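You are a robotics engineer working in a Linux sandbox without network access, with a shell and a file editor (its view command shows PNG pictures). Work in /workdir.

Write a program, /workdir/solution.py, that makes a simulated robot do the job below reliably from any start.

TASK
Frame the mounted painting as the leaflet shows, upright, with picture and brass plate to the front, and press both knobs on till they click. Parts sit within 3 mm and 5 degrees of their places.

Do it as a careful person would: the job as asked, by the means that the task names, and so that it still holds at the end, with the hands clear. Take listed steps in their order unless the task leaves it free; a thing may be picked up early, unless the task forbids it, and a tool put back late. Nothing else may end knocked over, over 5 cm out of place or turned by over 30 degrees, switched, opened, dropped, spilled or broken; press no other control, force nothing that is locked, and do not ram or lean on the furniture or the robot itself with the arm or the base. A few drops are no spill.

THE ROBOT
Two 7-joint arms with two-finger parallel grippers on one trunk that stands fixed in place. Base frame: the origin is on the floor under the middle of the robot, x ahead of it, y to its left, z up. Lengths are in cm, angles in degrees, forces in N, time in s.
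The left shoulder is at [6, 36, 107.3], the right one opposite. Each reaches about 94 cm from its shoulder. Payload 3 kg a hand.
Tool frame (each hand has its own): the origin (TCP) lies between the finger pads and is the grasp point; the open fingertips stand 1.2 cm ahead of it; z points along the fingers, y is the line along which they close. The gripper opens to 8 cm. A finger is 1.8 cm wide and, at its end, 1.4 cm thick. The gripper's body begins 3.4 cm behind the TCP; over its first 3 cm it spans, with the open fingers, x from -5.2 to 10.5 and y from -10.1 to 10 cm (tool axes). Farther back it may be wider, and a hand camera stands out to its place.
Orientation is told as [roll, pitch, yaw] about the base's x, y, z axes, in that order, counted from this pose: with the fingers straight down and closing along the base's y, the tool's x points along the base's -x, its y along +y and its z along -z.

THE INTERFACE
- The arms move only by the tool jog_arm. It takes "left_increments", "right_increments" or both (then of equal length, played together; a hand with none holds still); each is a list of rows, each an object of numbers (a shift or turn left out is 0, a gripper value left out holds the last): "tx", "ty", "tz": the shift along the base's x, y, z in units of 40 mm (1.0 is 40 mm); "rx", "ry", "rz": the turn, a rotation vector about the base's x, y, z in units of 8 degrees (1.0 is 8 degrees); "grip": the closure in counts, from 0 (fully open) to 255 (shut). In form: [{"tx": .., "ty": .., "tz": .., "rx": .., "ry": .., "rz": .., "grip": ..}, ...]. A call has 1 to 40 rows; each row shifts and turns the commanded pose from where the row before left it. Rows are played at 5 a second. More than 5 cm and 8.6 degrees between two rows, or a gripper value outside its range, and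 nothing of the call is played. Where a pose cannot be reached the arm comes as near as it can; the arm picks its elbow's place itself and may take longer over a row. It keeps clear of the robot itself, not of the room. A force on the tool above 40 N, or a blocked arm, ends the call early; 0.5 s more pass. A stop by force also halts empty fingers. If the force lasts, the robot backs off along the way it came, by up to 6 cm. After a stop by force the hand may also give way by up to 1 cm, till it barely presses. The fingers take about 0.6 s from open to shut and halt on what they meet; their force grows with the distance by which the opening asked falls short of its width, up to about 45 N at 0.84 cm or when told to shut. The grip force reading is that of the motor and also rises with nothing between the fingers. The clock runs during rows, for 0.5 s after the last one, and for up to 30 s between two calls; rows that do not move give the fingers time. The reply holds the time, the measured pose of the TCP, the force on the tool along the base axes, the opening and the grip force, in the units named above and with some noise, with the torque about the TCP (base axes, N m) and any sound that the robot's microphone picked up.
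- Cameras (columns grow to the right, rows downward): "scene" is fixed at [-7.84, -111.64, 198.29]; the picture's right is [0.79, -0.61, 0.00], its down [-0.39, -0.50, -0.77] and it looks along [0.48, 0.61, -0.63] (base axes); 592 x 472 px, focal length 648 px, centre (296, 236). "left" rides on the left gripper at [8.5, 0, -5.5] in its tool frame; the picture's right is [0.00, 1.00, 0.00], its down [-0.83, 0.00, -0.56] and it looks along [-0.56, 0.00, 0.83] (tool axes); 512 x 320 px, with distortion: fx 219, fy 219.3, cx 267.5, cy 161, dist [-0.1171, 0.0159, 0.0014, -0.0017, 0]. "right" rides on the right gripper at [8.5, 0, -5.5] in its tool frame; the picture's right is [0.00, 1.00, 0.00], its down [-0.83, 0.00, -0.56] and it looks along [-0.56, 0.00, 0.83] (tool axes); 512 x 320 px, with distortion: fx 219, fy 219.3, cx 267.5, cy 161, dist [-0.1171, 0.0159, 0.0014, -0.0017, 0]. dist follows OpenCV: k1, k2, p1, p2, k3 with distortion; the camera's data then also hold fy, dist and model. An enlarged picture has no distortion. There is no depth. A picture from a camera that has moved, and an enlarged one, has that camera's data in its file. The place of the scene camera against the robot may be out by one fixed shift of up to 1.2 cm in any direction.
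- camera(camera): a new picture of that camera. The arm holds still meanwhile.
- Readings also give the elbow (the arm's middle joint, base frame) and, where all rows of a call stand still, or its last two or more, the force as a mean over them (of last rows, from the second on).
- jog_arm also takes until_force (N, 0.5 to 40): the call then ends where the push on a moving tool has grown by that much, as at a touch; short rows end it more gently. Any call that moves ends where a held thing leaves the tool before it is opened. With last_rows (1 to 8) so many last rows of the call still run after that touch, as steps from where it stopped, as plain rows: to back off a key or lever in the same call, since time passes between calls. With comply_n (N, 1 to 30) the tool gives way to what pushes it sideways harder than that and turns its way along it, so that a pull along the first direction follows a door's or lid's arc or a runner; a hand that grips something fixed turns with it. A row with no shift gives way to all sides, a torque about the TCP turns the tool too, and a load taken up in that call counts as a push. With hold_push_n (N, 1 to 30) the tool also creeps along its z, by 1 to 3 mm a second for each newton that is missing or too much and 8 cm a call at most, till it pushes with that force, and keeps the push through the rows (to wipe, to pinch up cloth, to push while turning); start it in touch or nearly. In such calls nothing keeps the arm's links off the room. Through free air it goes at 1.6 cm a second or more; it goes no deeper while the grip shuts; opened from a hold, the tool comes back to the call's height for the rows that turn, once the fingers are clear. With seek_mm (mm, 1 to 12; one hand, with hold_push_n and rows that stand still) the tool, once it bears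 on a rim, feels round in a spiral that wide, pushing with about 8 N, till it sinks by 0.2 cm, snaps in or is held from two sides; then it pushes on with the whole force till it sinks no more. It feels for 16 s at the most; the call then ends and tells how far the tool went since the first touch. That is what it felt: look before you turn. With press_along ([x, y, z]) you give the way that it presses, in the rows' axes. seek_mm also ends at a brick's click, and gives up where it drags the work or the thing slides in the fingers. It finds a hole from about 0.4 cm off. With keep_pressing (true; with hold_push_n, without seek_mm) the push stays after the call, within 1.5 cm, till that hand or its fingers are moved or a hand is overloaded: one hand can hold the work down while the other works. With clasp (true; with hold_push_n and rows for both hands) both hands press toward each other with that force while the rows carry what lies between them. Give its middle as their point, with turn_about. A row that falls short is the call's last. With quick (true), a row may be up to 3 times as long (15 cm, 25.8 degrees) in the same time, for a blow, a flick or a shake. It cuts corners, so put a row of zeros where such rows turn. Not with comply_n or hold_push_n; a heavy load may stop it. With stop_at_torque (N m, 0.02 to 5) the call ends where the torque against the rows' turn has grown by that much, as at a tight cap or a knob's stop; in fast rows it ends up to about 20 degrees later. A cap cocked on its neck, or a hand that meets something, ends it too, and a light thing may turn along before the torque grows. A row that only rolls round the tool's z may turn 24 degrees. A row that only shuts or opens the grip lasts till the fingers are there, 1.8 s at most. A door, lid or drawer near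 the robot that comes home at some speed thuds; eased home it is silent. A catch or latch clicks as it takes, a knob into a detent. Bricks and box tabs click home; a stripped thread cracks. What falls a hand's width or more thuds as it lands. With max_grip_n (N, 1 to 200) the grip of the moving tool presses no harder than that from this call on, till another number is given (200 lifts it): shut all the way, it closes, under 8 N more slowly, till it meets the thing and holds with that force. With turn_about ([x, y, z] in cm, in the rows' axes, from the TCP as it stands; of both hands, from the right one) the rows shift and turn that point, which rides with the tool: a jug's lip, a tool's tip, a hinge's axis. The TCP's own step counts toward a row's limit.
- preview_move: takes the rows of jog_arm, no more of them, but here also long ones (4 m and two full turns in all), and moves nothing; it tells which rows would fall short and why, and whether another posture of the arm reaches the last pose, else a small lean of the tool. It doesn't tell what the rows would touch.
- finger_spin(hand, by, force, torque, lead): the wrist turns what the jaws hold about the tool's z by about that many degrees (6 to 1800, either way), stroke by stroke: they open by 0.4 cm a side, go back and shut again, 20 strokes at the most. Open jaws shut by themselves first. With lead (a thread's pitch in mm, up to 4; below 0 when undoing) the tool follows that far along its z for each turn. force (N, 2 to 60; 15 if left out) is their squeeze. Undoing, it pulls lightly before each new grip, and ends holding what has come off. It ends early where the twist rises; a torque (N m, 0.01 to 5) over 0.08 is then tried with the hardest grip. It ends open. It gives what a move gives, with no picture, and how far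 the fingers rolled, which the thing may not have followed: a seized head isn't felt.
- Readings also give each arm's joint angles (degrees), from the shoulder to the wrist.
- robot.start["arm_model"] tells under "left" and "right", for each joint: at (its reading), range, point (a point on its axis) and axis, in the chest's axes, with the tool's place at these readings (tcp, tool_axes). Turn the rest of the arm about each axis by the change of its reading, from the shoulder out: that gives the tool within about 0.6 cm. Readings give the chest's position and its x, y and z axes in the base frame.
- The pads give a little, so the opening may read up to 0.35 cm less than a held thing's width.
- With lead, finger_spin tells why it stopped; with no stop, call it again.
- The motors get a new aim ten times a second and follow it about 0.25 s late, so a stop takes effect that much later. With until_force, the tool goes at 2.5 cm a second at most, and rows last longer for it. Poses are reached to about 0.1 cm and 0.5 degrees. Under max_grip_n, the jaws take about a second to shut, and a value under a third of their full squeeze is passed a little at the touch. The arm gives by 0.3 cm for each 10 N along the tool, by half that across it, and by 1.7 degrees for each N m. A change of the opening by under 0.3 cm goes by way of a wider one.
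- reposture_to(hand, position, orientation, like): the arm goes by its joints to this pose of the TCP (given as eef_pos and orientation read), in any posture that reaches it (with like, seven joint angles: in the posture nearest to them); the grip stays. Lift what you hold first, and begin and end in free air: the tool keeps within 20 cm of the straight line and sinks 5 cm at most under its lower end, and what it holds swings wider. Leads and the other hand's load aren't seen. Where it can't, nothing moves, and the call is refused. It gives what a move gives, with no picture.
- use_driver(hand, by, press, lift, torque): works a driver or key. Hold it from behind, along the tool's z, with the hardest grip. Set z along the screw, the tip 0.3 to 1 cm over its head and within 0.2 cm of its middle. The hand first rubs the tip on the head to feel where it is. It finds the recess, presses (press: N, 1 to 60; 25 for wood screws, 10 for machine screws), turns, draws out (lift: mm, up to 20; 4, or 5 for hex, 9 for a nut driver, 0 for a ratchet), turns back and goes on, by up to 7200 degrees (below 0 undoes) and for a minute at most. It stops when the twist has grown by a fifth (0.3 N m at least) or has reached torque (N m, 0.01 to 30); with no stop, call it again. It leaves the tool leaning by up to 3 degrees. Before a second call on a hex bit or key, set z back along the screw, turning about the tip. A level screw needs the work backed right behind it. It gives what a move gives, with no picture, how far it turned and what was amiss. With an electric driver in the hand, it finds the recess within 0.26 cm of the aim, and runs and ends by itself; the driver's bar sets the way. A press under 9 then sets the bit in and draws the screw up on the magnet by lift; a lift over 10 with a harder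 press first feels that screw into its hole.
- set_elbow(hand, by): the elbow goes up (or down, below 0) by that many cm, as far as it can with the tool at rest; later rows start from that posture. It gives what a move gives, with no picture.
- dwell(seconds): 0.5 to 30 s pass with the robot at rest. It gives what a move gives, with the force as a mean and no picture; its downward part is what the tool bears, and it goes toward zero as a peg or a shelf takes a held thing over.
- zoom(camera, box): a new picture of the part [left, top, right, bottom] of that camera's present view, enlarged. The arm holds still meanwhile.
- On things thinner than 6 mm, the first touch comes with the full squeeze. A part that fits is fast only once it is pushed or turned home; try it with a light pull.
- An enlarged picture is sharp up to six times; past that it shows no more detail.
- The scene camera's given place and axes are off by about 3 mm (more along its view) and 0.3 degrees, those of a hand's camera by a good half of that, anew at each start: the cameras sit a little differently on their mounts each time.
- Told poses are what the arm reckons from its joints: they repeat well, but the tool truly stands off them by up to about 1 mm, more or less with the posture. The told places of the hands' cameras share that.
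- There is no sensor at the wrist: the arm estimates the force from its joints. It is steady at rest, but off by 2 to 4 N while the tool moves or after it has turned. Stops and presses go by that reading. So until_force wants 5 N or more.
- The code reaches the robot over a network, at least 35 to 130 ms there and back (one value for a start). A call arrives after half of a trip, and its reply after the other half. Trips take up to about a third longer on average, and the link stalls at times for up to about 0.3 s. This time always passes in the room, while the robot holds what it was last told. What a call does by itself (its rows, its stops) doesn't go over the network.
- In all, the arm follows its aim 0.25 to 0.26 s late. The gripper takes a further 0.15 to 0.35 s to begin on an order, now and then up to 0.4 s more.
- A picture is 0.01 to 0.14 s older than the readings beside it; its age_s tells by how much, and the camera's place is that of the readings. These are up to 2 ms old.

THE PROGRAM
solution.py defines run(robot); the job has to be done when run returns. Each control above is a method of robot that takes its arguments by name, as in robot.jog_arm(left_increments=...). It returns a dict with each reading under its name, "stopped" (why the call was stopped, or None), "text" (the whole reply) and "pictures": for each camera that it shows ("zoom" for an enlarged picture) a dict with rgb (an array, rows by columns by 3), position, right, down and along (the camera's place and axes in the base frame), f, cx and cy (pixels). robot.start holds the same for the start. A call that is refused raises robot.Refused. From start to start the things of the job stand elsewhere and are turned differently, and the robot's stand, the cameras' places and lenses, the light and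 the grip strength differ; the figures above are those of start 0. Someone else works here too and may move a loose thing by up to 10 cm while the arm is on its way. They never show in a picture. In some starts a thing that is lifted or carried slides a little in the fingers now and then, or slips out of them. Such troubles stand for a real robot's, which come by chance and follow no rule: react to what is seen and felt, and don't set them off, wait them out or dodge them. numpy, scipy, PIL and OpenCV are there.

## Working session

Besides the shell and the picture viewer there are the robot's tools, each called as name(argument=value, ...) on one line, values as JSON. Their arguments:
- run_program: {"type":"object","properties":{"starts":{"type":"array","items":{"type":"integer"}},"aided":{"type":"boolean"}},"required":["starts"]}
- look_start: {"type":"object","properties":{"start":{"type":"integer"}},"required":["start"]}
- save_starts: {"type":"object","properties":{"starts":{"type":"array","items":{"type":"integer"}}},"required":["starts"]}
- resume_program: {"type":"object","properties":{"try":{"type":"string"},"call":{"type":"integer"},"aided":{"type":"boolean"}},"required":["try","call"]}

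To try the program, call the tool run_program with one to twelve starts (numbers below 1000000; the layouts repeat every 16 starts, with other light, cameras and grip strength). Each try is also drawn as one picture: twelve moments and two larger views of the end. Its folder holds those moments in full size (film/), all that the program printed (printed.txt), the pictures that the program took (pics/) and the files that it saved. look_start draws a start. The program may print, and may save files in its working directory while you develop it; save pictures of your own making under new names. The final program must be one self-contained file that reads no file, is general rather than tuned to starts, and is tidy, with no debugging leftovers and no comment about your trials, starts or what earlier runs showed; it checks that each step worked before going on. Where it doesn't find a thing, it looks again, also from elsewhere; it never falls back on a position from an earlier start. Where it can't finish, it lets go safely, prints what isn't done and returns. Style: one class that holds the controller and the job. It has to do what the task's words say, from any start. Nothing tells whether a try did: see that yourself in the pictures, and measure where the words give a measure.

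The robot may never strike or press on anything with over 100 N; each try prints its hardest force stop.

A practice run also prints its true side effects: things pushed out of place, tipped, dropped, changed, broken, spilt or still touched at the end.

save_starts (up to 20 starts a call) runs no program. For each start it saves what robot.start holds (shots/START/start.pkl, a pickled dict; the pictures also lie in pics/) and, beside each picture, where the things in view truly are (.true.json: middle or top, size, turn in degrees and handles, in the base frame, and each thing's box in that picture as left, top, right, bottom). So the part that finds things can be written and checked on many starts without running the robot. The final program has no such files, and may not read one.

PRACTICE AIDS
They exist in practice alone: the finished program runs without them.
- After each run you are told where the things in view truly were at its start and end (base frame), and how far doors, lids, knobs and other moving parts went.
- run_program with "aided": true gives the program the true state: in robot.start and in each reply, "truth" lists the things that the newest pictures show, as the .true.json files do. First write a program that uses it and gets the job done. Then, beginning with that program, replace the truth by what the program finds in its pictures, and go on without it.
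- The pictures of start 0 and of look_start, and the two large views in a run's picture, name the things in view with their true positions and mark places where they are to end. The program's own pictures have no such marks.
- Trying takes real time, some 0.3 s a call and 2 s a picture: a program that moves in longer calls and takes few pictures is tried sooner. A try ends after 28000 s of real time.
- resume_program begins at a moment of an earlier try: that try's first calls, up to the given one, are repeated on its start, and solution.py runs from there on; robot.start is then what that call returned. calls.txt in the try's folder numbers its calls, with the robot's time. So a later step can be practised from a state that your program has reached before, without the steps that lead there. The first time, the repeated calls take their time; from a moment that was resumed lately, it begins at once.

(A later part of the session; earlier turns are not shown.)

View /workdir/runs/023_start51/film.png

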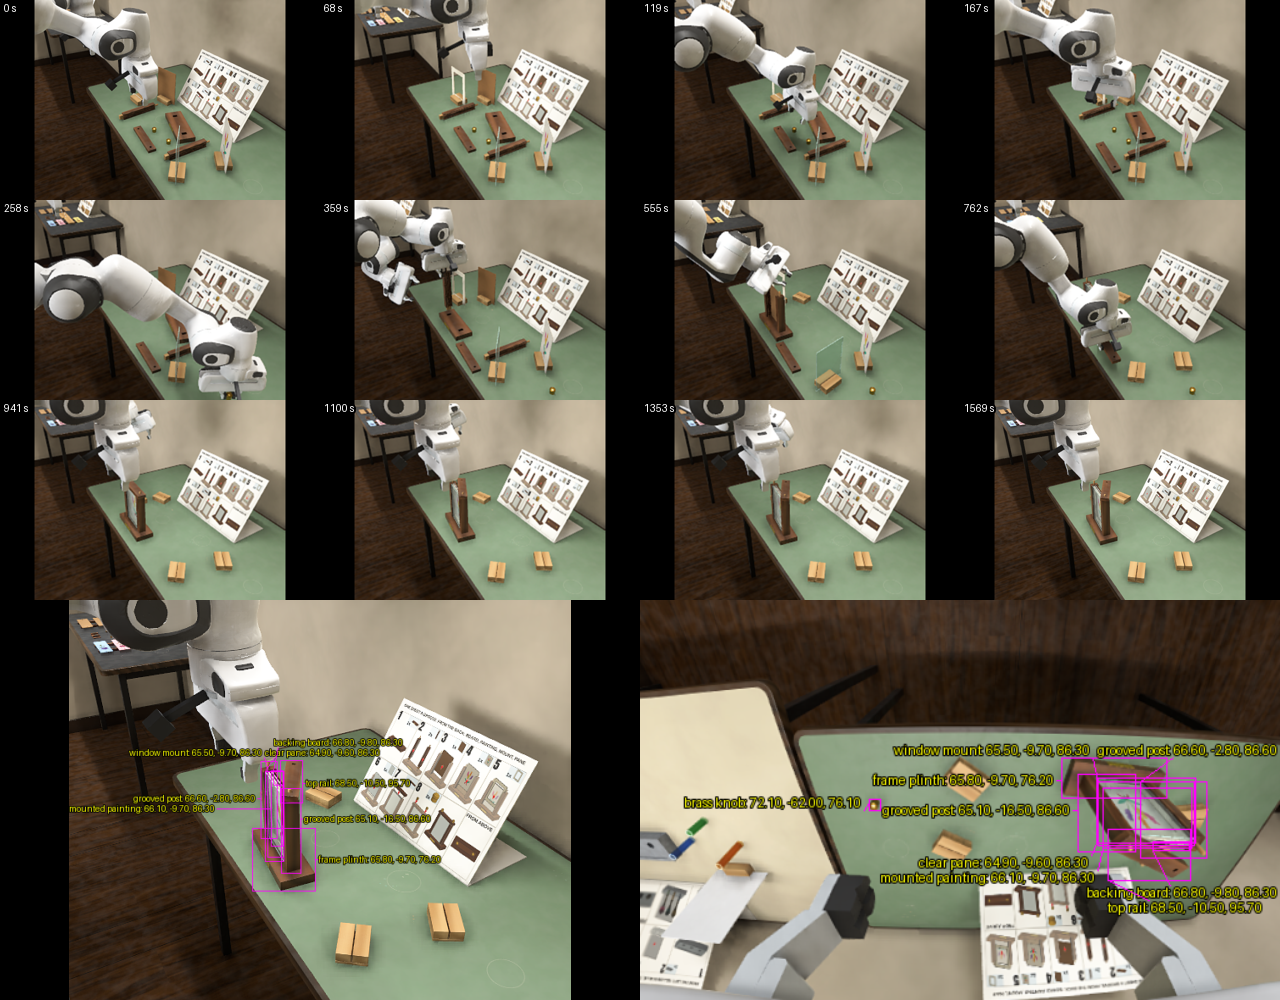

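```bash
cd /workdir/dev; sed -n 1,425p ctl.py
```

```text
# ---------------------------------------------------------------- grasps

def top_grasp(height, yaw, lean=0.0):
    """The tool from above in a part's axes; at yaw +-90 the fingers close along the part's x."""
    return shift(0, 0, height) @ turn(X, lean) @ turn(Z, yaw) @ DOWN


def seating_grasps(kind):
    """Grasps with which a part can be put in its place, each with a penalty."""
    if kind == "knob":
        return [(top_grasp(1.55, yaw), 0.0) for yaw in range(0, 360, 30)]
    if kind == "rail":
        return [(top_grasp(1.5, yaw), 0.0) for yaw in (90, -90)]
    height, offsets = (POST_HEIGHT - 0.6, [0]) if kind == "post" else (SHEET_HEIGHT - 1.9, [0, 3, -3])
    return [(shift(0, y, 0) @ top_grasp(height, yaw, lean), abs(lean) / 8 + abs(y) / 4)
            for y in offsets for yaw in (90, -90) for lean in (0, 12, -12)]


def leaning_grasps(kind):
    """Grasps on a standing knob or a flat rail that keep the hand off what stands beside it."""
    if kind == "knob":
        return [(top_grasp(1.8, yaw) @ turn(Y, lean), 2.0) for yaw in range(0, 360, 30) for lean in (25, -25)]
    if kind == "rail":
        return [(shift(0, y, 0) @ top_grasp(1.7, yaw, lean), 1.5 + abs(y) / 4 + abs(lean) / 20)
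                for y in (0, 4, -4) for yaw in (90, -90) for lean in (0, 20, -20)]
    return []


def side_grasps(kind):
    """Grasps that leave the top of a part free for the other hand."""
    if kind == "post":
        return [(shift(0, 0, z) @ turn(Z, face) @ top_grasp(0, yaw, 90 + lean) @ shift(0, 0, -0.45),
                 abs(z - 8.5) / 4 + abs(lean) / 25)
                for z in (1.5, 3.5, 5.5, 7, 8.5, 10.5, 12.5) for face in (0, 90, 180, 270)
                for yaw in (90, -90) for lean in (0, 15, -15, 30, -30)]
    if kind == "rail":
        return [(shift(0, y, RAIL_HEIGHT / 2) @ turn(Y, face) @ top_grasp(0.8, yaw), 0.0)
                for y in (7.8, -7.8) for face in (90, -90) for yaw in (90, -90)]
    if kind in GROOVE_X:
        return [(shift(0, side * (SHEET_WIDTH / 2 - 1.4), 0) @ top_grasp(z, yaw, -side * lean), abs(z - 9) / 8)
                for side in (1, -1) for z in (6, 9, 12, 15) for yaw in (90, -90) for lean in (30, 45, 60, 75, 90)]
    return []


def tumbling_grasps(knob):
    """Grasps on a knob that lies or stands on its head.

    With a leaning one, leaning the other way turns its head up; an upright one only moves it to where there is room.
    """
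    head = knob.pose[:3, 2]
    yaws = range(0, 360, 30) if head[2] < -0.85 else [np.degrees(np.arctan2(head[1], head[0]))]
    ways = [(0.5, 0.76, 24, 180, 0), (0.55, 0.85, 48, 0, 0)] + [(0, 0.5, 0, roll, 6) for roll in (0, 180)]
    return [(inverse(knob.pose) @ placed(*middle_of(knob), yaw) @ shift(ahead, 0, above) @ turn(Y, lean)
             @ turn(Z, roll) @ DOWN, penalty) for yaw in yaws for ahead, above, lean, roll, penalty in ways]


def approaches(kind):
    """How the open fingers may come to a part: twist, tilt, spare opening, and the risk in that."""
    if kind in GROOVE_X:
        return [(0, tilt, 3.0 if tilt < 30 else 4.0, tilt / 12) for tilt in range(0, 43, 6)]
    twists, tilts = (0,) if kind == "knob" else (0, 12, -12), (0,) if kind == "rail" else (0, 10, -10)
    return [(twist, tilt, spare, abs(twist) / 8 + abs(tilt) / 4 + 0.8 * (spare < 2))
            for twist in twists for tilt in tilts for spare in (1.0, 2.0)]


def sliding_way(start, end):
    """Poses that take a sheet with its block across the table: it turns, slides face first and turns again."""
    step, spin = difference(start, end)
    swing = 0.0
    if np.linalg.norm(step) > 0.8:
        swing = (np.degrees(np.arctan2(step[1], step[0])) - yaw_of(start) - spin[2] / 2 + 90) % 180 - 90 + spin[2] / 2
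    turned = start @ turn(Z, swing)
    return [start @ turn(Z, swing / 2), turned, shift(step / 2) @ turned, shift(step) @ turned, end]


def grasp_width(kind, grasp):
    return 2.2 if kind == "knob" else 2 * float(np.abs(grasp[:3, 1]) @ SHAPES[kind].boxes[0][1])


def pinched(kind, grasp):
    """The grasp after the flat pads have squared and centred the part."""
    axis = unit(grasp[:3, 1] * [1, 1, 0]) if kind == "knob" else np.round(grasp[:3, 1])
    exact = shift(grasp[:3, 3] - axis * (axis @ (grasp[:3, 3] - SHAPES[kind].boxes[0][0][:3, 3])))
    exact[:3, :3] = Rotation.align_vectors([axis], [grasp[:3, 1]])[0].as_matrix() @ grasp[:3, :3]
    return squared(exact)


def leaving_room(kind, grasps, others):
    """Those of the grasps beside which a second hand can take the part with one of the others."""
    def hand(grasp):
        return moved(grasp, PALM + finger_boxes(grasp_width(kind, grasp) + 2.5))

    if not others:
        return []
    second = np.array([stacked(hand(other))[0] for other, _ in others])
    halves = stacked(hand(others[0][0]))[1]
    return [(grasp, penalty) for grasp, penalty in grasps if clearance(second, halves, hand(grasp)).max() > 2.0]


REST = {hand: placed(46, 40 * SIDE[hand], 120) @ DOWN for hand in HANDS}
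JOINT_LEVER = np.radians([75, 75, 45, 55, 25, 35, 15])
ON_TABLE = np.array([0.5, 0.5, 0, 0, 0, 4])
FALLEN = np.array([0.5, 0.5, 0.05, 5, 5, 15])
PROPPED = np.array([0.5, 0.5, 0.5, 5, 5, 4])
IN_SLOT = np.array([0.5, 0.5, 0, 0, 1, 4])
BETWEEN_PADS = np.array([0.5, 0.01, 0.5, 0.03, 4, 0.03])
IN_SOCKET = np.array([0.03, 0.03, 0, 2, 0.2, 1.5])
MOVABLE = ("post", "rail", "knob", *GROOVE_X)
STANDING = np.array([0.2, 0.2, 0.05, 0.1, 0.1, 1])
SEATED = np.array([0.03, 0.03, 0.5, 0.1, 0.1, 0.1])
PUSH = {"post": 22, "rail": 14, "knob": 32}
TUMBLE = 72
ARM_SLACK = 0.12


class Framer:
    """Controls the robot and does the job. A step that goes wrong raises RuntimeError."""

    def __init__(self, robot):
        self.robot, self.reading = robot, robot.start
        self.chain = {hand: arm_chain(robot.start, hand) for hand in HANDS}
        self.lens = {hand: robot.start["pictures"][hand] for hand in HANDS}
        self.mount = {hand: camera_mount(robot.start, hand) for hand in HANDS}
        self.table_low, self.table_high = np.array([54.0, -95, 70]), np.array([125.0, 43, 75])
        self.table_tint = {}
        self.parts, self.unknown, self.site = [], [], None
        self.bound = {}
        self.random = np.random.default_rng(0)
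        self.clicked, self.variety, self.trouble, self.faults = False, 0.0, None, []

    # ------------------------------------------------------------ state

    def send(self, control, **arguments):
        reply = getattr(self.robot, control)(**arguments)
        if "left_eef_pos" in reply:
            self.reading = reply
            self.clicked |= bool(re.search("heard:.*(snap|click)", reply["text"]))
            for part in self.parts:
                if part.holder:
                    part.pose = self.tool(part.holder) @ part.in_hand
        return reply

    def tool(self, hand):
        return tool_pose(self.reading[f"{hand}_eef_pos"], self.reading[f"{hand}_orientation"])

    def angles(self, hand):
        return np.array(self.reading[f"{hand}_joint angles"])

    def opening(self, hand):
        return self.reading[f"{hand}_grip_width"]

    def load(self, hand):
        return next((part for part in self.parts if part.holder == hand), None)

    def held(self):
        return [part for part in self.parts if part.holder]

    def all_of(self, *kinds):
        return [part for part in self.parts if part.kind in kinds]

    def but(self, group):
        return [part for part in self.parts if not any(part is member for member in group)]

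    @property
    def plinth(self):
        return self.all_of("plinth")[0]

    @property
    def frame(self):
        return [self.plinth] + [part for part in self.parts if part.seat is not None]

    def hand_boxes(self, hand, opening=None, loaded=True):
        """The boxes of a hand, and of what it holds, in the tool's axes."""
        boxes = PALM + finger_boxes(self.opening(hand) if opening is None else opening)
        part = self.load(hand)
        return boxes + moved(part.in_hand, SHAPES[part.kind].boxes) if part and loaded else boxes

    def whole_arm(self, hand, angles=None, opening=None):
        angles = self.angles(hand) if angles is None else angles
        poses, halves = arm_boxes(self.chain[hand], angles, self.hand_boxes(hand, opening, loaded=False))
        return list(zip(poses[0], halves))

    def obstacles(self, hand, ignore=(), other_arm=True):
        parts = [part for part in self.but(ignore) if part.holder != hand]
        fixed = [box(self.table_low, self.table_high), SHOULDER[OTHER[hand]]] + TRUNK + self.unknown
        return fixed + boxes_of(parts) + (self.whole_arm(OTHER[hand]) if other_arm else [])

    def check_loads(self):
        for hand in HANDS:
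            part = self.load(hand)
            if part and self.opening(hand) < 0.2 * part.width:
                part.holder, self.parts = None, self.but([part])
                self.set_opening(hand, 2)
                raise RuntimeError(f"the {part.kind} slipped out of the {hand} hand")

    # ------------------------------------------------------------ planning

    def plans(self, hand, routes, carried, obstacles, penalty=0.0, margin=0.15, most=120):
        """Some of the routes (lists of tool poses) that the arm can follow freely, the cheapest first."""
        routes = np.array(routes)
        if not len(routes):
            return []
        penalty = self.random.uniform(0, self.variety, len(routes)) + penalty
        flange = routes[:, :, :3, 3] - FLANGE * routes[:, :, :3, 2] - self.chain[hand].points[0]
        along = (flange * routes[:, :, :3, 2]).sum(-1)
        across = np.sqrt(np.maximum((flange ** 2).sum(-1) - along ** 2, 0))
        index = np.nonzero(np.hypot(along, across - WRIST_OFFSET).max(1) < ARM_LENGTH)[0]
        index = index[np.argsort(penalty[index], kind="stable")]
        free = []
        for first in range(0, len(index), most):
            batch = index[first:first + most]
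            room = box_clearance(routes[batch].reshape(-1, 4, 4), carried, obstacles)
            free += list(batch[room.reshape(len(batch), -1).min(1) > margin])
            if len(free) >= most or free and first + most >= len(index):
                found, free = self.follow(hand, routes, free, carried, obstacles, penalty, margin), []
                if found:
                    return found
        return []

    def follow(self, hand, routes, index, carried, obstacles, penalty, margin):
        """Works out the arm's postures along the chosen routes, and keeps those in which it is free."""
        chain = self.chain[hand]
        seeds = [self.angles(hand)] + [np.r_[EASY_POSTURE[:6], roll] for roll in (-140, -45, 50)]
        angles, index, steps = np.tile(seeds, (len(index), 1)), np.repeat(index, len(seeds)), []
        for k in range(routes.shape[1]):
            angles, reached = solve_postures(chain, routes[index, k], angles, *((12, 0.0) if k else ()))
            index, angles, steps = index[reached], angles[reached], [s[reached] for s in steps + [angles]]
            if not len(index):
                return []
        steps = np.stack(steps, 1)
        poses, halves = arm_boxes(chain, steps.reshape(-1, 7), carried)
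        links = len(chain.links)
        room = np.minimum(clearance(poses[:, :links], halves[:links], obstacles) - 0.5,
                          clearance(poses[:, links:links + len(PALM)], halves[links:links + len(PALM)], obstacles))
        room = room.reshape(len(index), -1).min(1)
        travel = np.abs(steps[:, -1] - self.angles(hand)).max(1) / 300
        cost = penalty[index] + posture_cost(chain, steps).max(1) + 1.2 * np.maximum(1.5 - room, 0) + travel
        found = {}
        for i in np.argsort(cost):
            if room[i] > margin:
                found.setdefault(index[i], SimpleNamespace(hand=hand, index=index[i], route=routes[index[i]],
                                                           angles=steps[i], cost=cost[i]))
        return list(found.values())

    def joint_path(self, hand, goal, berth):
        """Postures up to the goal, joined by free straight lines that keep a berth from the other arm; or None."""
        chain, start = self.chain[hand], self.angles(hand)
        carried, obstacles, part = self.hand_boxes(hand), self.obstacles(hand, other_arm=False), self.load(hand)
        other_arm, wanted = self.whole_arm(OTHER[hand]), np.array([1.8, berth])

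        def room(angles):
            poses, halves = arm_boxes(chain, angles, carried)
            least = clearance(poses, halves, obstacles, 3.0)
            if part:
                least = np.minimum(least, poses[:, -len(SHAPES[part.kind].boxes), 0, 3] - self.table_low[0])
            return np.c_[least, clearance(poses, halves, other_arm, berth + 1)]

        ends = np.minimum(room(np.array([start, goal])), wanted + 0.2) - 0.15

        def advance(a, b):
            """How far the arm gets on the straight line from posture a to b, and whether it arrives."""
            line = np.linspace(a, b, int(np.abs(b - a) @ JOINT_LEVER / 2.5) + 2)
            need = np.minimum(*(least + np.outer(np.abs(line - end) @ JOINT_LEVER, (0.04, 0.012 * berth))
                                for least, end in zip(ends, (start, goal))))
            blocked = np.nonzero((room(line) < np.minimum(need, wanted)).any(1))[0]
            return (line[max(blocked[0] - 2, 0)], False) if len(blocked) else (b, True)

        def grow(tree, target):
            branch = min(tree, key=lambda branch: np.linalg.norm((branch[-1] - target) * JOINT_LEVER))
            reached, arrived = advance(branch[-1], target)
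            tree.append(branch + [reached])
            return arrived

        if advance(start, goal)[1]:
            return [goal]
        tools = forward(chain, [start, goal])[:, 6] @ chain.tool
        lifts = np.array([shift(x, y * SIDE[hand], z) for x, y in ((0, 0), (-6, 0), (0, 15)) for z in (8, 16, 24, 0)])
        raised = solve_postures(chain, (lifts @ tools[:, None]).reshape(-1, 4, 4),
                                np.repeat([start, goal], len(lifts), 0), 15, 0.0)[0].reshape(2, -1, 7)
        trees = [[start]], [[goal]]
        for k in range(500):
            this, pick = k % 2, k // 2
            if pick < len(lifts):
                target = raised[this, pick]
            else:
                share, (a, b) = self.random.uniform(), self.random.integers(len(lifts), size=2)
                target = raised[0, a] * share + raised[1, b] * (1 - share)
                target += self.random.normal(0, [7, 7, 7, 7, 14, 14, 20]) * (1 + k / 150)
            grow(trees[this], np.clip(target, chain.limits[:, 0] + 9, chain.limits[:, 1] - 9))
            if grow(trees[1 - this], trees[this][-1][-1]):
                corners, path = trees[0][-1] + trees[1][-1][-2::-1], [start]
                while len(corners) > 1:
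                    corners = corners[next((i for i in range(len(corners) - 1, 1, -1) if advance(corners[0], corners[i])[1]), 1):]
                    path.append(corners[0])
                return path[1:]
        return None

    # ------------------------------------------------------------ moving

    def travel(self, hand, goal):
        """Brings an arm through free air into a posture, by another way if the robot halts it on the first."""
        for berth in (6, 10, 2):
            path = self.joint_path(hand, goal, berth) if np.abs(goal - self.angles(hand)).max() > 1 else []
            if path is not None and all(self.swing(hand, a, b) for a, b in zip([self.angles(hand)] + path, path)):
                return
        raise RuntimeError(f"the {hand} arm finds no free way")

    def swing(self, hand, start, end):
        """Moves an arm along a straight line of postures, and tells whether it got to the end."""
        chain = self.chain[hand]
        pieces = int((np.abs(end - start) / [40, 30, 40, 40, 60, 50, 90]).max()) + 1
        for angles in np.linspace(start, end, pieces + 1)[1:]:
            way = forward(chain, np.linspace(self.angles(hand), angles, 5)[1:])[:, 6] @ chain.tool
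            turns = Rotation.from_matrix((way[-1] @ inverse(DOWN))[:3, :3]).as_euler("xyz", degrees=True)
            try:
                reply = self.send("reposture_to", hand=hand, position=way[-1][:3, 3].tolist(),
                                  orientation=turns.tolist(), like=angles.tolist())
            except self.robot.Refused:
                reply = self.glide(hand, *way)
            self.check_loads()
            if reply["stopped"]:
                raise RuntimeError(f"the {hand} arm was stopped on its way")
            if distance(self.tool(hand), way[-1])[0] > 1.0:
                return False
        return True

    def glide(self, hand, *poses, step=2.0, hold=0, **options):
        """Moves the tool along straight lines through the poses."""
        rows, here = [], self.tool(hand)
        for pose in poses:
            offset, spin = difference(here, pose)
            count = int(max(np.linalg.norm(offset) / step, np.linalg.norm(spin) / min(3 * step, 7))) + 1
            values = np.r_[offset / 4, spin / 8] / count
            rows += [dict(zip(("tx", "ty", "tz", "rx", "ry", "rz"), values.tolist()))] * count
            here = pose
        rows += [{"tx": 0.0}] * hold
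        for first in range(0, len(rows), 40):
            reply = self.send("jog_arm", **{f"{hand}_increments": rows[first:first + 40]}, **options)
            if reply["stopped"]:
                break
        self.check_loads()
        return reply

    def nudge(self, hand, offset, **options):
        return self.glide(hand, shift(np.array(offset, float)) @ self.tool(hand), **options)

    def set_opening(self, hand, width):
        if width == 0 or abs(width - self.opening(hand)) > 0.3:
            self.send("jog_arm", **{f"{hand}_increments": [{"grip": int(round(255 * (1 - min(width, 8) / 8)))}]})

    def settle(self, hand, goal, tip, tolerance=0.03):
        """Moves the tool to the goal and, sinking a little, works off the joints' play at a point in its axes."""
        self.glide(hand, goal, step=1.0, hold=1)
        if distance(self.tool(hand), goal)[1] > 0.45:
            self.glide(hand, goal, hold=1)
        for k in range(7):
            miss = (apply(goal, tip) - apply(self.tool(hand), tip)) * [1, 1, 0]
            if k and np.abs(miss).max() < tolerance:
                break
            self.nudge(hand, 0.7 * miss - (0.04 if k else 0.15) * Z, hold=1)

    def rest(self, hand):
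        if self.load(hand) is None and distance(self.tool(hand), REST[hand])[0] > 2:
            self.travel(hand, solve_postures(self.chain[hand], REST[hand][None], [np.r_[EASY_POSTURE[:6], 0]])[0][0])

    # ------------------------------------------------------------ looking

    def look_at(self, hand, points, toward, reach, spread=20.0, subject=(), extra=()):
        """Brings a hand's camera where it sees the points from about the given direction."""
        centre, toward = points.mean(0), unit(np.array(toward, float))
        across = unit(np.cross(toward, X if abs(toward[0]) < 0.7 else Z))
        blocking = boxes_of([p for p in self.but(subject) if p.kind != "pane"]) + self.whole_arm(OTHER[hand])
        poses, penalty = [], []
        for off, around in [(0, 0)] + list(itertools.product((spread / 2, spread), range(0, 360, 60))):
            way = apply(turn(toward, around) @ turn(across, off), toward)
            for scale in (1.0, 1.25):
                eye = shift(centre + way * reach * scale)
                sideways = unit(np.cross(way, np.cross(across, way)))
                eye[:3, :3] = np.c_[sideways, np.cross(-way, sideways), -way]
                unseen = hidden(eye[:3, 3], points, blocking).mean()
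                for roll in range(0, 360, 30):
                    camera = eye @ turn(Z, roll) @ turn(X, -11)
                    local = apply(inverse(camera), points)
                    spot = local[:, :2] / np.maximum(local[:, 2:], 0.1)
                    outside = ((np.abs(spot[:, 0]) > 1.1) | (spot[:, 1] < -0.72) | (spot[:, 1] > 0.25)).mean()
                    poses.append(camera @ inverse(self.mount[hand]))
                    penalty.append(off / spread + 3 * (scale - 1) + 6 * unseen + 4 * outside + self.random.uniform(0, 0.3))
        found = self.plans(hand, np.array(poses)[:, None], self.hand_boxes(hand, 8), self.obstacles(hand) + list(extra),
                           penalty, margin=2.0, most=150)
        if not found:
            if spread > 50:
                raise RuntimeError(f"the {hand} camera finds no place to look from")
            return self.look_at(hand, points, toward, 1.1 * reach, spread + 16, subject, extra)
        postures = [plan.angles[0] for plan in found]
        gap = clearance(*arm_boxes(self.chain[hand], postures, self.hand_boxes(hand)), self.whole_arm(OTHER[hand]), 10.0)
        self.travel(hand, postures[np.argmin([plan.cost for plan in found] - 0.35 * gap)])
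        self.set_opening(hand, 8)

    def photo(self, hand, points=None, border=1.0):
        """An enlarged picture of the points, or of all that the hand's camera sees."""
        lens = self.lens[hand]
        size = np.array(lens["rgb"].shape[1::-1], float)
        low, high = np.zeros(2), size
        if points is not None:
            local = apply(inverse(self.tool(hand) @ self.mount[hand]), points)
            local[:, 2] = np.maximum(local[:, 2], 0.6 * np.linalg.norm(local[:, :2], axis=1))
            matrix = np.array([[lens["f"], 0, lens["cx"]], [0, lens["f"], lens["cy"]], [0, 0, 1]])
            pixels = cv2.projectPoints(local, np.zeros(3), np.zeros(3), matrix, np.array(lens["dist"], float))[0][:, 0]
            pad = border * lens["f"] / local[:, 2:]
            low, high = np.clip((pixels - pad).min(0), 0, size), np.clip((pixels + pad).max(0), 0, size)
            half = np.maximum((high - low) / 2, size / 12)
            middle = np.clip((low + high) / 2, half, size - half)
            low, high = middle - half, middle + half
        reply = self.send("zoom", camera=hand, box=np.r_[low, high].round().astype(int).tolist())
        robot = moved(self.tool(hand), finger_boxes(self.opening(hand)) + PALM[:2]) + self.whole_arm(OTHER[hand])
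        return make_view(hand, reply["pictures"]["zoom"], self.tool(hand) @ self.mount[hand], robot)

    def measure(self, views, bodies, view_slack=0.0, **options):
        return fit(views, bodies, self.but([part for body in bodies for part in body[0]]), view_slack, **options)

    def group_of(self, part):
        """The parts that stand or lie together with this one."""
        if part.kind == "plinth":
```

```bash
cd /workdir; grep -n "SURVEY\|TROUBLE\|leant\|rep \|jog " runs/023_start51/log.txt | awk -F'[][ ]' '$2>512' | sed 's/.*\(\[[0-9]* [0-9]*s\]\) SURVEY \([0-9]*\).*\(.plinth., \[[^]]*\]\).*\(.knob., \[[^]]*\]\).*\(.knob., \[[^]]*\]\).*/\1 SURVEY \2 \3 \4 \5/' | cut -c1-200 | tail -n 50; sed -n 820,858p runs/023_start51/calls.txt | cut -c1-170
```

```text
248:[514 821s]     rep right {} [64.7, 0.44, 101.97] F [2.5, 1.7, 0.1] w 0.0 ['heard: thud', 'stopped (right hand): the held thing left the tool; the commanded pose is now the measured one']
250:[515 823s] TROUBLE the knob slipped out of the right hand ['present', 'travel', '<genexpr>', 'swing', 'check_loads']
252:[540 862s] SURVEY 14 [('leaflet', [103.0, -16.9, 88.2]), ('plinth', [64.5, -6.4, 76.1]), ('block', [65.6, -41.2, 76.2]), ('block', [75.6, 13.2, 76.3]), ('block', [87.2, 8.4, 76.3]), ('block', [84.
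[559 908s] SURVEY 15 'plinth', [64.5, -6.3, 76.1] 'knob', [72.1, -62.0, 76.1] 'knob', [94.8, -0.9, 76.1]
255:[566 937s] TROUBLE the knob is not where it was ['hush', 'examine', 'refind', 'hush', 'refind']
[592 980s] SURVEY 15 'plinth', [64.7, -6.5, 76.1] 'knob', [72.1, -61.9, 76.1] 'knob', [94.9, -2.5, 76.1]
259:[599 994s] TROUBLE the knob is not where it was ['hush', 'examine', 'refind', 'hush', 'refind']
[623 1034s] SURVEY 15 'plinth', [66.0, -7.8, 76.2] 'knob', [72.1, -62.0, 76.1] 'knob', [94.8, -2.3, 76.1]
263:[632 1051s] TROUBLE the knob is not where it was ['hush', 'examine', 'refind', 'hush', 'refind']
[657 1093s] SURVEY 15 'plinth', [66.0, -7.8, 76.2] 'knob', [72.1, -62.0, 76.1] 'knob', [94.7, -2.5, 76.1]
266:[661 1103s]     rep left {} [87.1, 2.5, 84.17] F [-1.4, 2.1, -0.3] w 8.0 ['the left forearm leant on something, up to 7 N']
268:[666 1111s] TROUBLE the knob is not where it was ['hush', 'examine', 'refind', 'hush', 'refind']
[689 1150s] SURVEY 15 'plinth', [66.0, -8.4, 76.2] 'knob', [72.1, -62.1, 76.1] 'knob', [94.9, -2.9, 76.1]
272:[696 1163s] TROUBLE the knob is not where it was ['hush', 'examine', 'refind', 'hush', 'refind']
[723 1209s] SURVEY 15 'plinth', [66.0, -8.5, 76.2] 'knob', [72.1, -62.1, 76.1] 'knob', [95.1, -4.1, 76.1]
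276:[730 1222s] TROUBLE the knob is not where it was ['hush', 'examine', 'refind', 'hush', 'refind']
[755 1265s] SURVEY 15 'plinth', [66.0, -8.5, 76.2] 'knob', [72.0, -62.1, 76.1] 'knob', [95.1, -5.0, 76.1]
280:[764 1282s] TROUBLE the knob is not where it was ['hush', 'examine', 'refind', 'hush', 'refind']
[788 1321s] SURVEY 15 'plinth', [66.0, -8.4, 76.2] 'knob', [72.0, -62.1, 76.1] 'knob', [94.9, -4.5, 76.1]
283:[792 1331s]     rep left {} [87.27, 0.55, 84.2] F [-1.4, 1.0, -2.0] w 8.0 ['the left forearm leant on something, up to 8 N']
285:[797 1340s] TROUBLE the knob is not where it was ['hush', 'examine', 'refind', 'hush', 'refind']
[819 1376s] SURVEY 15 'plinth', [65.9, -9.6, 76.2] 'knob', [72.0, -62.0, 76.1] 'knob', [94.7, -4.6, 76.1]
289:[826 1387s] TROUBLE the knob is not where it was ['hush', 'examine', 'refind', 'hush', 'refind']
[852 1433s] SURVEY 15 'plinth', [66.0, -9.7, 76.2] 'knob', [72.1, -62.1, 76.1] 'knob', [95.0, -4.4, 76.1]
292:[856 1442s]     rep left {} [87.67, 0.29, 87.4] F [-1.7, 3.1, -1.1] w 8.0 ['the left forearm leant on something, up to 20 N', 'stopped (left hand): the arm was blocked (forearm on something outsid
293:[856 1442s] TROUBLE the left arm was stopped on its way ['examine', 'look_at', 'travel', '<genexpr>', 'swing']
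295:[857 1443s]     rep left {} [85.59, 10.06, 100.46] F [-1.3, 2.2, -2.0] w 8.0 ['the left forearm leant on something, up to 11 N']
[882 1481s] SURVEY 15 'plinth', [65.9, -9.6, 76.2] 'knob', [72.1, -62.0, 76.1] 'knob', [95.0, -4.8, 76.1]
298:[891 1499s] TROUBLE the knob is not where it was ['hush', 'examine', 'refind', 'hush', 'refind']
[917 1543s] SURVEY 15 'plinth', [66.0, -9.6, 76.2] 'knob', [72.1, -62.0, 76.1] 'knob', [95.0, -4.4, 76.1]
302:[926 1560s] TROUBLE the knob is not where it was ['hush', 'examine', 'refind', 'hush', 'refind']
820 1380.1 s reposture_to
821 1381.7 s reposture_to
822 1383.2 s reposture_to
823 1384.8 s reposture_to
824 1385.0 s zoom
825 1386.7 s reposture_to
826 1386.8 s zoom
827 1390.4 s reposture_to
828 1392.7 s reposture_to
829 1394.3 s reposture_to
830 1395.8 s reposture_to
831 1399.2 s reposture_to
832 1401.6 s reposture_to
833 1401.8 s zoom
834 1404.2 s reposture_to
835 1405.7 s reposture_to
836 1405.8 s zoom
837 1409.1 s reposture_to
838 1411.5 s reposture_to
839 1413.8 s reposture_to
840 1413.9 s zoom
841 1415.4 s reposture_to
842 1417.8 s reposture_to
843 1417.9 s zoom
844 1421.2 s reposture_to
845 1423.4 s reposture_to
846 1425.7 s reposture_to
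847 1425.8 s zoom
848 1427.8 s reposture_to
849 1429.5 s reposture_to
850 1429.6 s zoom
851 1431.4 s reposture_to
852 1433.2 s reposture_to
853 1436.7 s reposture_to
854 1438.2 s reposture_to
855 1439.9 s reposture_to
856 1441.5 s reposture_to
857 1443.2 s reposture_to
858 1444.9 s reposture_to
```

```bash
cd /workdir/dev; sed -n 425,800p ctl.py
```

```text
        if part.kind == "plinth":
            return [part] + [other for other in self.parts if other.seat is not None]
        return [part] + ([part.block] if part.block else [])

    def body(self, part):
        """A part on the table as a body for fitting."""
        if part.block:
            return self.group_of(part), part.pose, IN_SLOT
        fallen = part.kind == "knob" and part.pose[2, 2] < 0.9
        return self.group_of(part), shift(middle_of(part)), FALLEN if fallen else PROPPED if is_propped(part) else ON_TABLE

    def misfit(self, group, views):
        """The area by which the outline of a group on the table differs from what the pictures show."""
        middle, half = boxes_of([group[0].block or group[0]])[0]
        reach = np.linalg.norm(half) + 2
        spots = lattice(shift(*middle[:2, 3], self.table_high[2]), (reach, reach, 0), 0.4).reshape(-1, 3)
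        outside = (np.abs(apply(inverse(middle), spots + 0.6 * Z)) - half).max(1)
        on_table = ((spots[:, :2] > self.table_low[:2] + 2.2) & (spots[:, :2] < self.table_high[:2] - 2.2)).all(1)
        inner, around = spots[outside < -0.35] + 0.6 * Z, spots[(outside < 1.6) & on_table]
        if not len(inner) or not len(around):
            return 0.0
        wrong = []
        for view in views:
            bare = self.mask(view)
            missing, inside = look_up(view, bare, inner)
            if inside.mean() > 0.3:
                inside &= ~hidden(view.pose[:3, 3], inner, boxes_of(self.all_of(*GROOVE_X)), 0.15)
                clear, shown = look_up(view, bare, around)
                shown &= ~hidden(view.pose[:3, 3], around, boxes_of(self.but(group) + group) + view.robot, 0.45)
                wrong.append(0.16 * (missing[inside].sum() + (1 - clear[shown]).sum()))
        return float(np.median(wrong)) if wrong else 99.0

    def match(self, part, views, reach=1.5, swing=9):
        """Fits a part on the table to the pictures; returns how well it fits, from 0 to 1."""
        group, spot = self.group_of(part), shift(middle_of(part))
        motions = plane_motions(spot, reach, 0.25, swing, 1.5)
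        move_group(group, likely_motions(views, group, self.but(group), motions, 0.15)[0])
        share, count = self.measure(views, [self.body(part)])[0]
        return share * min(1, count / 20) / (1 + (self.misfit(group, views) / 1.5) ** 2)

    def match_propped(self, bar, views):
        """Like match, for a post or the rail that may lie with one end, or both, on something else."""
        flat, along, trials = bar.pose, unit(length_of(bar) * [1, 1, 0]), []
        foot = np.r_[middle_of(bar)[:2], self.table_high[2]]
        lifts = [about(foot - 9 * end * along, turn(np.cross(end * along, Z), pitch))
                 for end in (1, -1) for pitch in (5, 11, 18, 26)]
        for lift in lifts + [shift(0, 0, PLINTH_HEIGHT)]:
            bar.pose = lift @ flat
            trials.append((self.match(bar, views, 2.0, 6), bar.pose))
        bar.pose = max(trials, key=lambda trial: trial[0])[1]
        return self.match(bar, views, 0.5, 1.5)

    def match_knob(self, knob, views, reach):
        """Like match, for a knob that may stand, lie on its side or rest on its head."""
        spot, trials = shift(*middle_of(knob)[:2], self.table_high[2]), []
        for (rest, _), step in zip(resting_poses("knob"), (360, 30, 40, 90)):
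            for yaw in range(0, 360, step):
                knob.pose = spot @ turn(Z, yaw) @ rest
                move_group([knob], likely_motions(views, [knob], self.but([knob]), plane_motions(spot, reach, 0.2, 0, 1), 0.15)[0])
                share, count = self.measure(views, [self.body(knob)])[0]
                quality = share * min(1, count / 15) / (1 + self.misfit([knob], views) ** 2)
                quality *= min(1, 2 * self.colour_share(views, "brass", lattice(shift(middle_of(knob)), [0.4] * 3, 0.2)))
                trials.append((quality + 0.06 * (rest[2, 2] > 0.5), knob.pose))
                if quality > 0.9 and rest[2, 2] > 0.5:
                    return quality
        quality, knob.pose = max(trials, key=lambda trial: trial[0])
        return quality

    def refind(self, part, views, reach=1.5):
        """Updates where a part on the table is; raises if the pictures don't show it near there."""
        before = part.pose
        if (self.match_knob if part.kind == "knob" else self.match)(part, views, reach) < 0.4:
            move_group(self.group_of(part), before @ inverse(part.pose))
            part.examined = False
            raise RuntimeError(f"the {part.kind} is not where it was")

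    def examine(self, part):
        """Looks closely from two sides at a newly found part, to tell on which of its sides it rests."""
        hand, points = "left" if middle_of(part)[1] > -6 else "right", corners_of(boxes_of([part]))
        self.rest(OTHER[hand])
        views = []
        for side in (1, -1):
            self.look_at(hand, points, (-0.4, 0.6 * side, 1), 19 if part.kind == "knob" else 26, 16, [part])
            views.append(self.photo(hand, points, 3.0))
        if part.kind in BARS:
            along, trials = length_of(part), [(self.match(part, views) - 0.1, part.pose)]
            heading = np.degrees(np.arctan2(along[1], along[0])) + 90 * (part.kind == "rail")
            spot = placed(*middle_of(part)[:2], self.table_high[2], heading)
            for match in (self.match, self.match_propped):
                for rest, _ in resting_poses(part.kind) if max(trial[0] for trial in trials) < 0.6 or len(trials) == 1 else ():
                    part.pose = spot @ rest
                    trials.append((match(part, views) - 0.1 * is_propped(part), part.pose))
            part.pose = max(trials, key=lambda trial: trial[0])[1]
        self.refind(part, views)
        part.examined = True

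    def still_there(self, part, hand):
        """Whether a hand's camera, from where it is, shows a part's edges where they should be."""
        group, before = self.group_of(part), part.pose
        share, count = self.measure([self.photo(hand, corners_of(boxes_of(group)), 1.5)], [self.body(part)])[0]
        move_group(group, before @ inverse(part.pose))
        return share > 0.45 or count < 15

    def calibrate(self, hand):
        """Finds how a hand's camera really sits, from where it shows the open fingers' pads."""
        self.set_opening(hand, 8)
        for _ in range(2):
            tool = self.tool(hand)
            pads = new_part("open pads", tool)
            view = self.photo(hand, apply(tool, SHAPES[pads.kind].edges[:, :3]), 1.4)
            view.robot = []
            shifts = np.array([shift(*step) for step in itertools.product(np.arange(-0.7, 0.75, 0.1), repeat=3)])
            move_group([pads], likely_motions([view], [pads], [], shifts, 0.08)[0])
            if self.measure([view], [([pads], view.pose, np.array([0.3, 0.3, 0.3, 0, 0, 0.1]))])[0][0] > 0.75:
                self.mount[hand] = inverse(pads.pose) @ view.pose
                return
            self.nudge(hand, 8 * Z + 8 * SIDE[hand] * Y)

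    def best_fit(self, part, views, motions, frame, slack, count=8):
        """Fits a part from where it is and from the likeliest of the motions, and keeps the best fit."""
        start, trials = part.pose, []
        for motion in [np.eye(4)] + likely_motions(views, [part], self.but([part]), motions, 0.15, count):
            part.pose = motion @ start
            share, points = self.measure(views, [([part], frame, slack)])[0]
            trials.append((share * min(1, points / 15) + (0 if trials else 0.08), part.pose))
        quality, part.pose = max(trials, key=lambda trial: trial[0])
        return quality

    def inspect_load(self, part, views, reach=2.7):
        """Measures how a held part sits between the fingers, in which it may have slid and turned."""
        tool = self.tool(part.holder)
        part.pose = tool @ inverse(pinched(part.kind, inverse(part.in_hand)))
        motions = plane_motions(tool @ turn(X, 90), reach, 0.3, 24, 1.0)
        quality = self.best_fit(part, views, motions, tool, BETWEEN_PADS)
        if quality > 0.45:
            part.in_hand = squared(inverse(tool) @ part.pose)
        part.pose = tool @ part.in_hand
        return quality > 0.45

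    def ribbing(self, post, hand):
        """How strongly the side of a post that faces a hand's camera is striped like its grooves."""
        side = np.sign(apply(inverse(post.pose), (self.tool(hand) @ self.mount[hand])[:3, 3])[1])
        face = apply(post.pose, GROOVED_FACE * [1, side, 1])
        view = self.photo(hand, face.reshape(-1, 3))
        pixels = project(view, face)
        covered = hidden(view.pose[:3, 3], face.reshape(-1, 3), view.robot, 0.3).reshape(face.shape[:2])
        shown = (in_picture(view, pixels) & ~covered).all(0)
        if shown.sum() < 5:
            raise RuntimeError("the post's side can't be seen")
        across = GROOVED_FACE[:, 0, 0]
        profile = np.log(sample(view.rgb.sum(-1).astype(np.float32) + 20, pixels)[:, shown]).mean(1)
        profile = (profile - np.polyval(np.polyfit(across, profile, 2), across)) * np.hanning(len(across))
        return side, 4 * abs((profile * np.exp(2j * np.pi * across / 0.66)).mean())

    def find_grooves(self, post, hand):
        side, strength = self.ribbing(post, hand)
        if (strength > 0.08) != (side > 0):
            post.pose, post.in_hand = post.pose @ turn(Z, 180), post.in_hand @ turn(Z, 180)

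    # ------------------------------------------------------------ taking and giving

    def close_on(self, hand, part, grasp):
        """Shuts the fingers on a part and tells whether they hold something of its width."""
        self.set_opening(hand, 0)
        width = grasp_width(part.kind, grasp)
        return max(0.3 * width, width - 0.45) < self.opening(hand) < width + 0.25

    def take_hold(self, hand, part):
        part.holder, part.width = hand, self.opening(hand)
        part.in_hand = inverse(pinched(part.kind, inverse(part.pose) @ self.tool(hand)))
        part.pose = self.tool(hand) @ part.in_hand

    def pick_route(self, hand, part, grasp, twist, tilt):
        """The tool's poses up to where the fingers shut, and those that follow.

        Fingers that come twisted or tilted against a part square it as they shut. A sheet beyond
        the reach of an upright hand is hooked by its top edge and leaned over, block and all.
        """
        square = part.pose @ grasp
        if not part.block:
            spin = turn(Z, twist) @ turn(np.cross(square[:3, 1], Z), tilt)
            tool = shift(0, 0, 0.02 * abs(tilt)) @ about(square[:3, 3], spin) @ square
            return [tool @ shift(0, 0, -6.5), tool @ shift(0, 0, -3.2), tool], [shift(0, 0, 5) @ tool]
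        near = np.sign(part.pose[:3, 0] @ (self.chain[hand].points[0] - part.pose[:3, 3]))
        coming = []
        for share in (0, 0.5, 1):
            pose = part.pose @ about((3 * near, 0, -SLOT_FLOOR), turn(Y, near * share * 0.55 * tilt))
            skew = (1 - share) * tilt
            coming.append(pose @ about(SHEET_HEIGHT * Z, turn(Y, near * skew))
                          @ shift(0.03 * near * skew) @ grasp)
        way = sliding_way(pose, self.bound[part.kind]) if part.kind in self.bound else [pose]
        going = [pose @ grasp for pose in way + [way[-1] @ shift(0, 0, 4.5)]]
        return [coming[0] @ shift(0, 0, -back) for back in (6.4, 3.2)] + coming, going

    def pick_plan(self, part, choices, extra=(), ignore=()):
        """The best way to take a part, or None. choices: for each hand, its grasps with their penalties."""
        found = []
        for hand, grasps in choices.items():
            obstacles = self.obstacles(hand, list(ignore) + ([part] if part.block else []), other_arm=False) + list(extra)
            alike = {}
            for grasp, penalty in grasps:
                if abs((part.pose @ grasp)[2, 1]) < 0.2 and (part.pose @ grasp)[2, 2] < 0.05:
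                    for twist, tilt, spare, risk in approaches(part.kind)[:1 if part.kind in self.bound else None]:
                        opening = round(grasp_width(part.kind, grasp), 1) + spare
                        alike.setdefault(opening, []).append(((grasp, twist, tilt), penalty + risk))
            for opening, options in alike.items():
                routes = [sum(self.pick_route(hand, part, *option[0]), [])[::-1] for option in options]
                for plan in self.plans(hand, routes, self.hand_boxes(hand, opening), obstacles,
                                       [option[1] for option in options])[:1]:
                    plan.approach, plan.opening = options[plan.index][0], opening
                    found.append(plan)
        return min(found, key=lambda plan: plan.cost, default=None)

    def make_way(self, part, choices, waiting=()):
        """A plan for taking a part; what would be in the arm's way is first moved aside."""
        plan = self.pick_plan(part, choices)
        movable = [other for other in self.loose() if other.kind in MOVABLE and not any(other is p for p in (part, *waiting))]
        free = self.pick_plan(part, choices, ignore=[member for other in movable for member in self.group_of(other)])
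        if free and (plan is None or plan.cost > free.cost + (8 if part.kind == "knob" else 2.5)):
            swept = [b for angles in free.angles for b in self.whole_arm(free.hand, angles, free.opening)]
            for other in movable:
                if box_clearance([np.eye(4)], boxes_of(self.group_of(other)), swept)[0] < 1.0:
                    if other.block:
                        self.slide_aside(other, swept + self.frame_room())
                    else:
                        self.park(other, swept, (part, *waiting))
            plan = self.pick_plan(part, choices)
        return plan

    def grip(self, part, plan):
        """Shuts the fingers on a part on the table or in its block; returns the pose that lifts it."""
        if plan is None:
            raise RuntimeError(f"no hand can get at the {part.kind}")
        hand, grasp, block = plan.hand, plan.approach[0], part.block
        self.rest(OTHER[hand])
        self.set_opening(hand, plan.opening)
        self.travel(hand, plan.angles[-1])
        expected = part.pose
        self.refind(part, [self.photo(hand, corners_of(boxes_of(self.group_of(part))), 2.5)])
        if part.kind == "knob":
            head, before = part.pose[:3, 2], expected[:3, 2]
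            swing = np.degrees(np.arctan2(np.cross(before, head)[2], before[:2] @ head[:2])) * (abs(before[2]) < 0.85)
            if head @ before > 0.85:
                part.pose = placed(*middle_of(part), swing) @ shift(-apply(expected, KNOB_HEIGHT / 2 * Z)) @ expected
        if distance(part.pose, expected)[1] > 31:
            part.examined = False
            raise RuntimeError(f"the {part.kind} doesn't lie as it seemed to")
        coming, going = self.pick_route(hand, part, *plan.approach)
        self.glide(hand, coming[0])
        blocked = self.glide(hand, *coming[1:3], step=0.5, until_force=9)["stopped"] or not self.still_there(part, hand)
        if not blocked and plan.approach[2] and block:
            blocked = self.glide(hand, *coming[3:], step=0.5, until_force=9)["stopped"]
        if blocked or not self.close_on(hand, part, grasp):
            self.set_opening(hand, plan.opening)
            self.glide(hand, *[pose for pose in coming[2::-1] if pose[2, 3] > self.tool(hand)[2, 3] - 1], step=0.8)
            part.examined = False
            raise RuntimeError(f"the fingers missed the {part.kind}")
        before, part.pose = part.pose, coming[-1] @ inverse(grasp)
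        self.take_hold(hand, part)
        part.origin = part.pose
        if part.kind in self.bound:
            self.glide(hand, *going[:-1], step=0.8)
            block.pose = self.bound.pop(part.kind) @ inverse(before) @ block.pose
        return going[-1]

    def pick(self, part, plan):
        lifted = self.grip(part, plan)
        part.block = None
        self.glide(plan.hand, lifted, step=0.6)

    def let_go(self, hand, spare=1.6, back=5.0):
        part = self.load(hand)
        if part:
            part.holder = None
        self.set_opening(hand, self.opening(hand) + spare)
        self.glide(hand, self.tool(hand) @ shift(0, 0, -back))

    def hand_over(self, part, grasps):
        """Passes a held part to the other hand, which takes it with one of the grasps."""
        giver, taker = part.holder, OTHER[part.holder]
        is_post = part.kind == "post"
        for _ in range(3):
            self.meet(part, grasps)
            facing = self.tool(giver)[:3, 1]
            facing = facing * np.sign(facing @ (self.chain[taker].points[0] - middle_of(part)))
            if is_post and abs(part.in_hand[1, 1]) < 0.7:
                facing = self.tool(giver)[:3, 2]
            points = corners_of(boxes_of([part]))
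            self.look_at(taker, points, facing + 0.6 * Z + 0.3 * SIDE[taker] * Y, 28, 35, [part])
            if self.inspect_load(part, [self.photo(taker, points, 3.0)]):
                break
        else:
            raise RuntimeError(f"the {part.kind} can't be made out in the {giver} hand")
        if is_post:
            self.find_grooves(part, taker)
        opening = grasp_width(part.kind, grasps[0][0]) + 2.5
        found = self.taking_plans(part, [part.pose], grasps, opening, self.whole_arm(giver))
        if not found:
            self.rest(taker)
            self.meet(part, grasps)
            found = self.taking_plans(part, [part.pose], grasps, opening, self.whole_arm(giver))
        if not found:
            raise RuntimeError(f"the {taker} hand can't get at the {part.kind}")
        grasp = grasps[found[0].index][0]
        self.set_opening(taker, opening)
        self.travel(taker, found[0].angles[-1])
        self.inspect_load(part, [self.photo(taker, corners_of(boxes_of([part])), 2.0)])
        goal = part.pose @ grasp
        self.glide(taker, goal @ shift(0, 0, -3.0))
        blocked = self.glide(taker, goal, step=0.5, until_force=9)["stopped"]
        if blocked or not self.close_on(taker, part, grasp):
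            self.set_opening(taker, opening)
            self.glide(taker, goal @ shift(0, 0, -6))
            raise RuntimeError(f"the {taker} hand missed the {part.kind}")
        self.take_hold(taker, part)
        self.let_go(giver, 2.5)

    def taking_plans(self, part, poses, grasps, opening, extra=(), penalty=0.0):
        taker = OTHER[part.holder]
        routes = [[pose @ grasp @ shift(0, 0, -back) for back in (0, 3, 6.5)] for pose in poses for grasp, _ in grasps]
        penalty = (np.reshape(penalty, (-1, 1)) + [grasp[1] for grasp in grasps]).ravel()
        obstacles = self.obstacles(taker, [part], other_arm=False) + list(extra)
        return self.plans(taker, routes, self.hand_boxes(taker, opening), obstacles, penalty, most=200)

    def meet(self, part, grasps):
        """Holds a part out over the table so that the other hand can take it."""
        giver, taker = part.holder, OTHER[part.holder]
        opening = grasp_width(part.kind, grasps[0][0]) + 2.5
        for count in (400, 1200):
            poses, penalty = [], []
            for _ in range(count):
                x, y, z = self.random.uniform((62, -16, 88), (76, 16, 114))
                lean, pitch, yaw = self.random.uniform((-10, -25, -40), (85, 25, 40))
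                poses.append(placed(x, y, z, yaw) @ turn(X, -lean * SIDE[taker]) @ turn(Y, pitch)
                             @ turn(Z, 90 * self.random.integers(4)) @ inverse(SHAPES[part.kind].boxes[0][0]))
                penalty.append((z - 88) / 30 + max(0, 68 - x) / 8)
            tools = np.array(poses) @ inverse(part.in_hand)
            obstacles = self.obstacles(giver, other_arm=False)
            giving = self.plans(giver, np.stack([tools @ shift(0, 0, -5), tools], 1), self.hand_boxes(giver),
                                obstacles, penalty, margin=2.0, most=count // 2)[:60]
            taking = self.taking_plans(part, [poses[plan.index] for plan in giving], grasps, opening,
                                       penalty=[plan.cost for plan in giving]) if giving else []
            for take in taking:
                give = giving[take.index // len(grasps)]
                arms = self.whole_arm(giver, give.angles[0], 5) + self.whole_arm(giver, give.angles[1])
                if clearance(*arm_boxes(self.chain[taker], take.angles, self.hand_boxes(taker, opening)), arms).min() > 1.2:
                    self.rest(taker)
                    self.travel(giver, give.angles[-1])
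                    return
        raise RuntimeError(f"the hands find no way to pass the {part.kind}")

    # ------------------------------------------------------------ making room

    def free_grasps(self, part):
        """For each hand, the grasps with which a part can be moved about the table."""
        if part.pose[2, 2] < 0.7:
            return dict.fromkeys(HANDS, tumbling_grasps(part) if part.kind == "knob" else side_grasps(part.kind))
        return dict.fromkeys(HANDS, seating_grasps(part.kind) + leaning_grasps(part.kind))

    def frame_room(self):
        """The space that the finished frame takes, with room for the hands that work on it."""
        return moved(self.plinth.pose if self.plinth.home else self.site, [box((-5, -11, -2), (5, 11, 23))])

    def slide_aside(self, sheet, keep_clear):
        """Slides a sheet with its block out of the given boxes; it is slid back when it is taken."""
        home, group = self.bound.get(sheet.kind, sheet.pose), self.group_of(sheet)
        boxes, others = moved(inverse(sheet.pose), boxes_of(group)), boxes_of(self.but(group)) + self.unknown
        moves = sorted(itertools.product(range(-90, 91, 10), range(-24, 25, 2)), key=lambda m: abs(m[0]) / 6 + abs(m[1]))
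        for swing, length in moves:
            end = sheet.pose @ turn(Z, swing) @ shift(length)
            foot = corners_of(moved(end, boxes[1:]))[:, :2]
            if ((foot > self.table_low[:2] + 1) & (foot < self.table_high[:2] - 1)).all() \
                    and box_clearance([end], boxes, keep_clear)[0] > 2.0 \
                    and box_clearance(sliding_way(sheet.pose, end), boxes, others).min() > 0.8:
                self.bound[sheet.kind] = end
                try:
```

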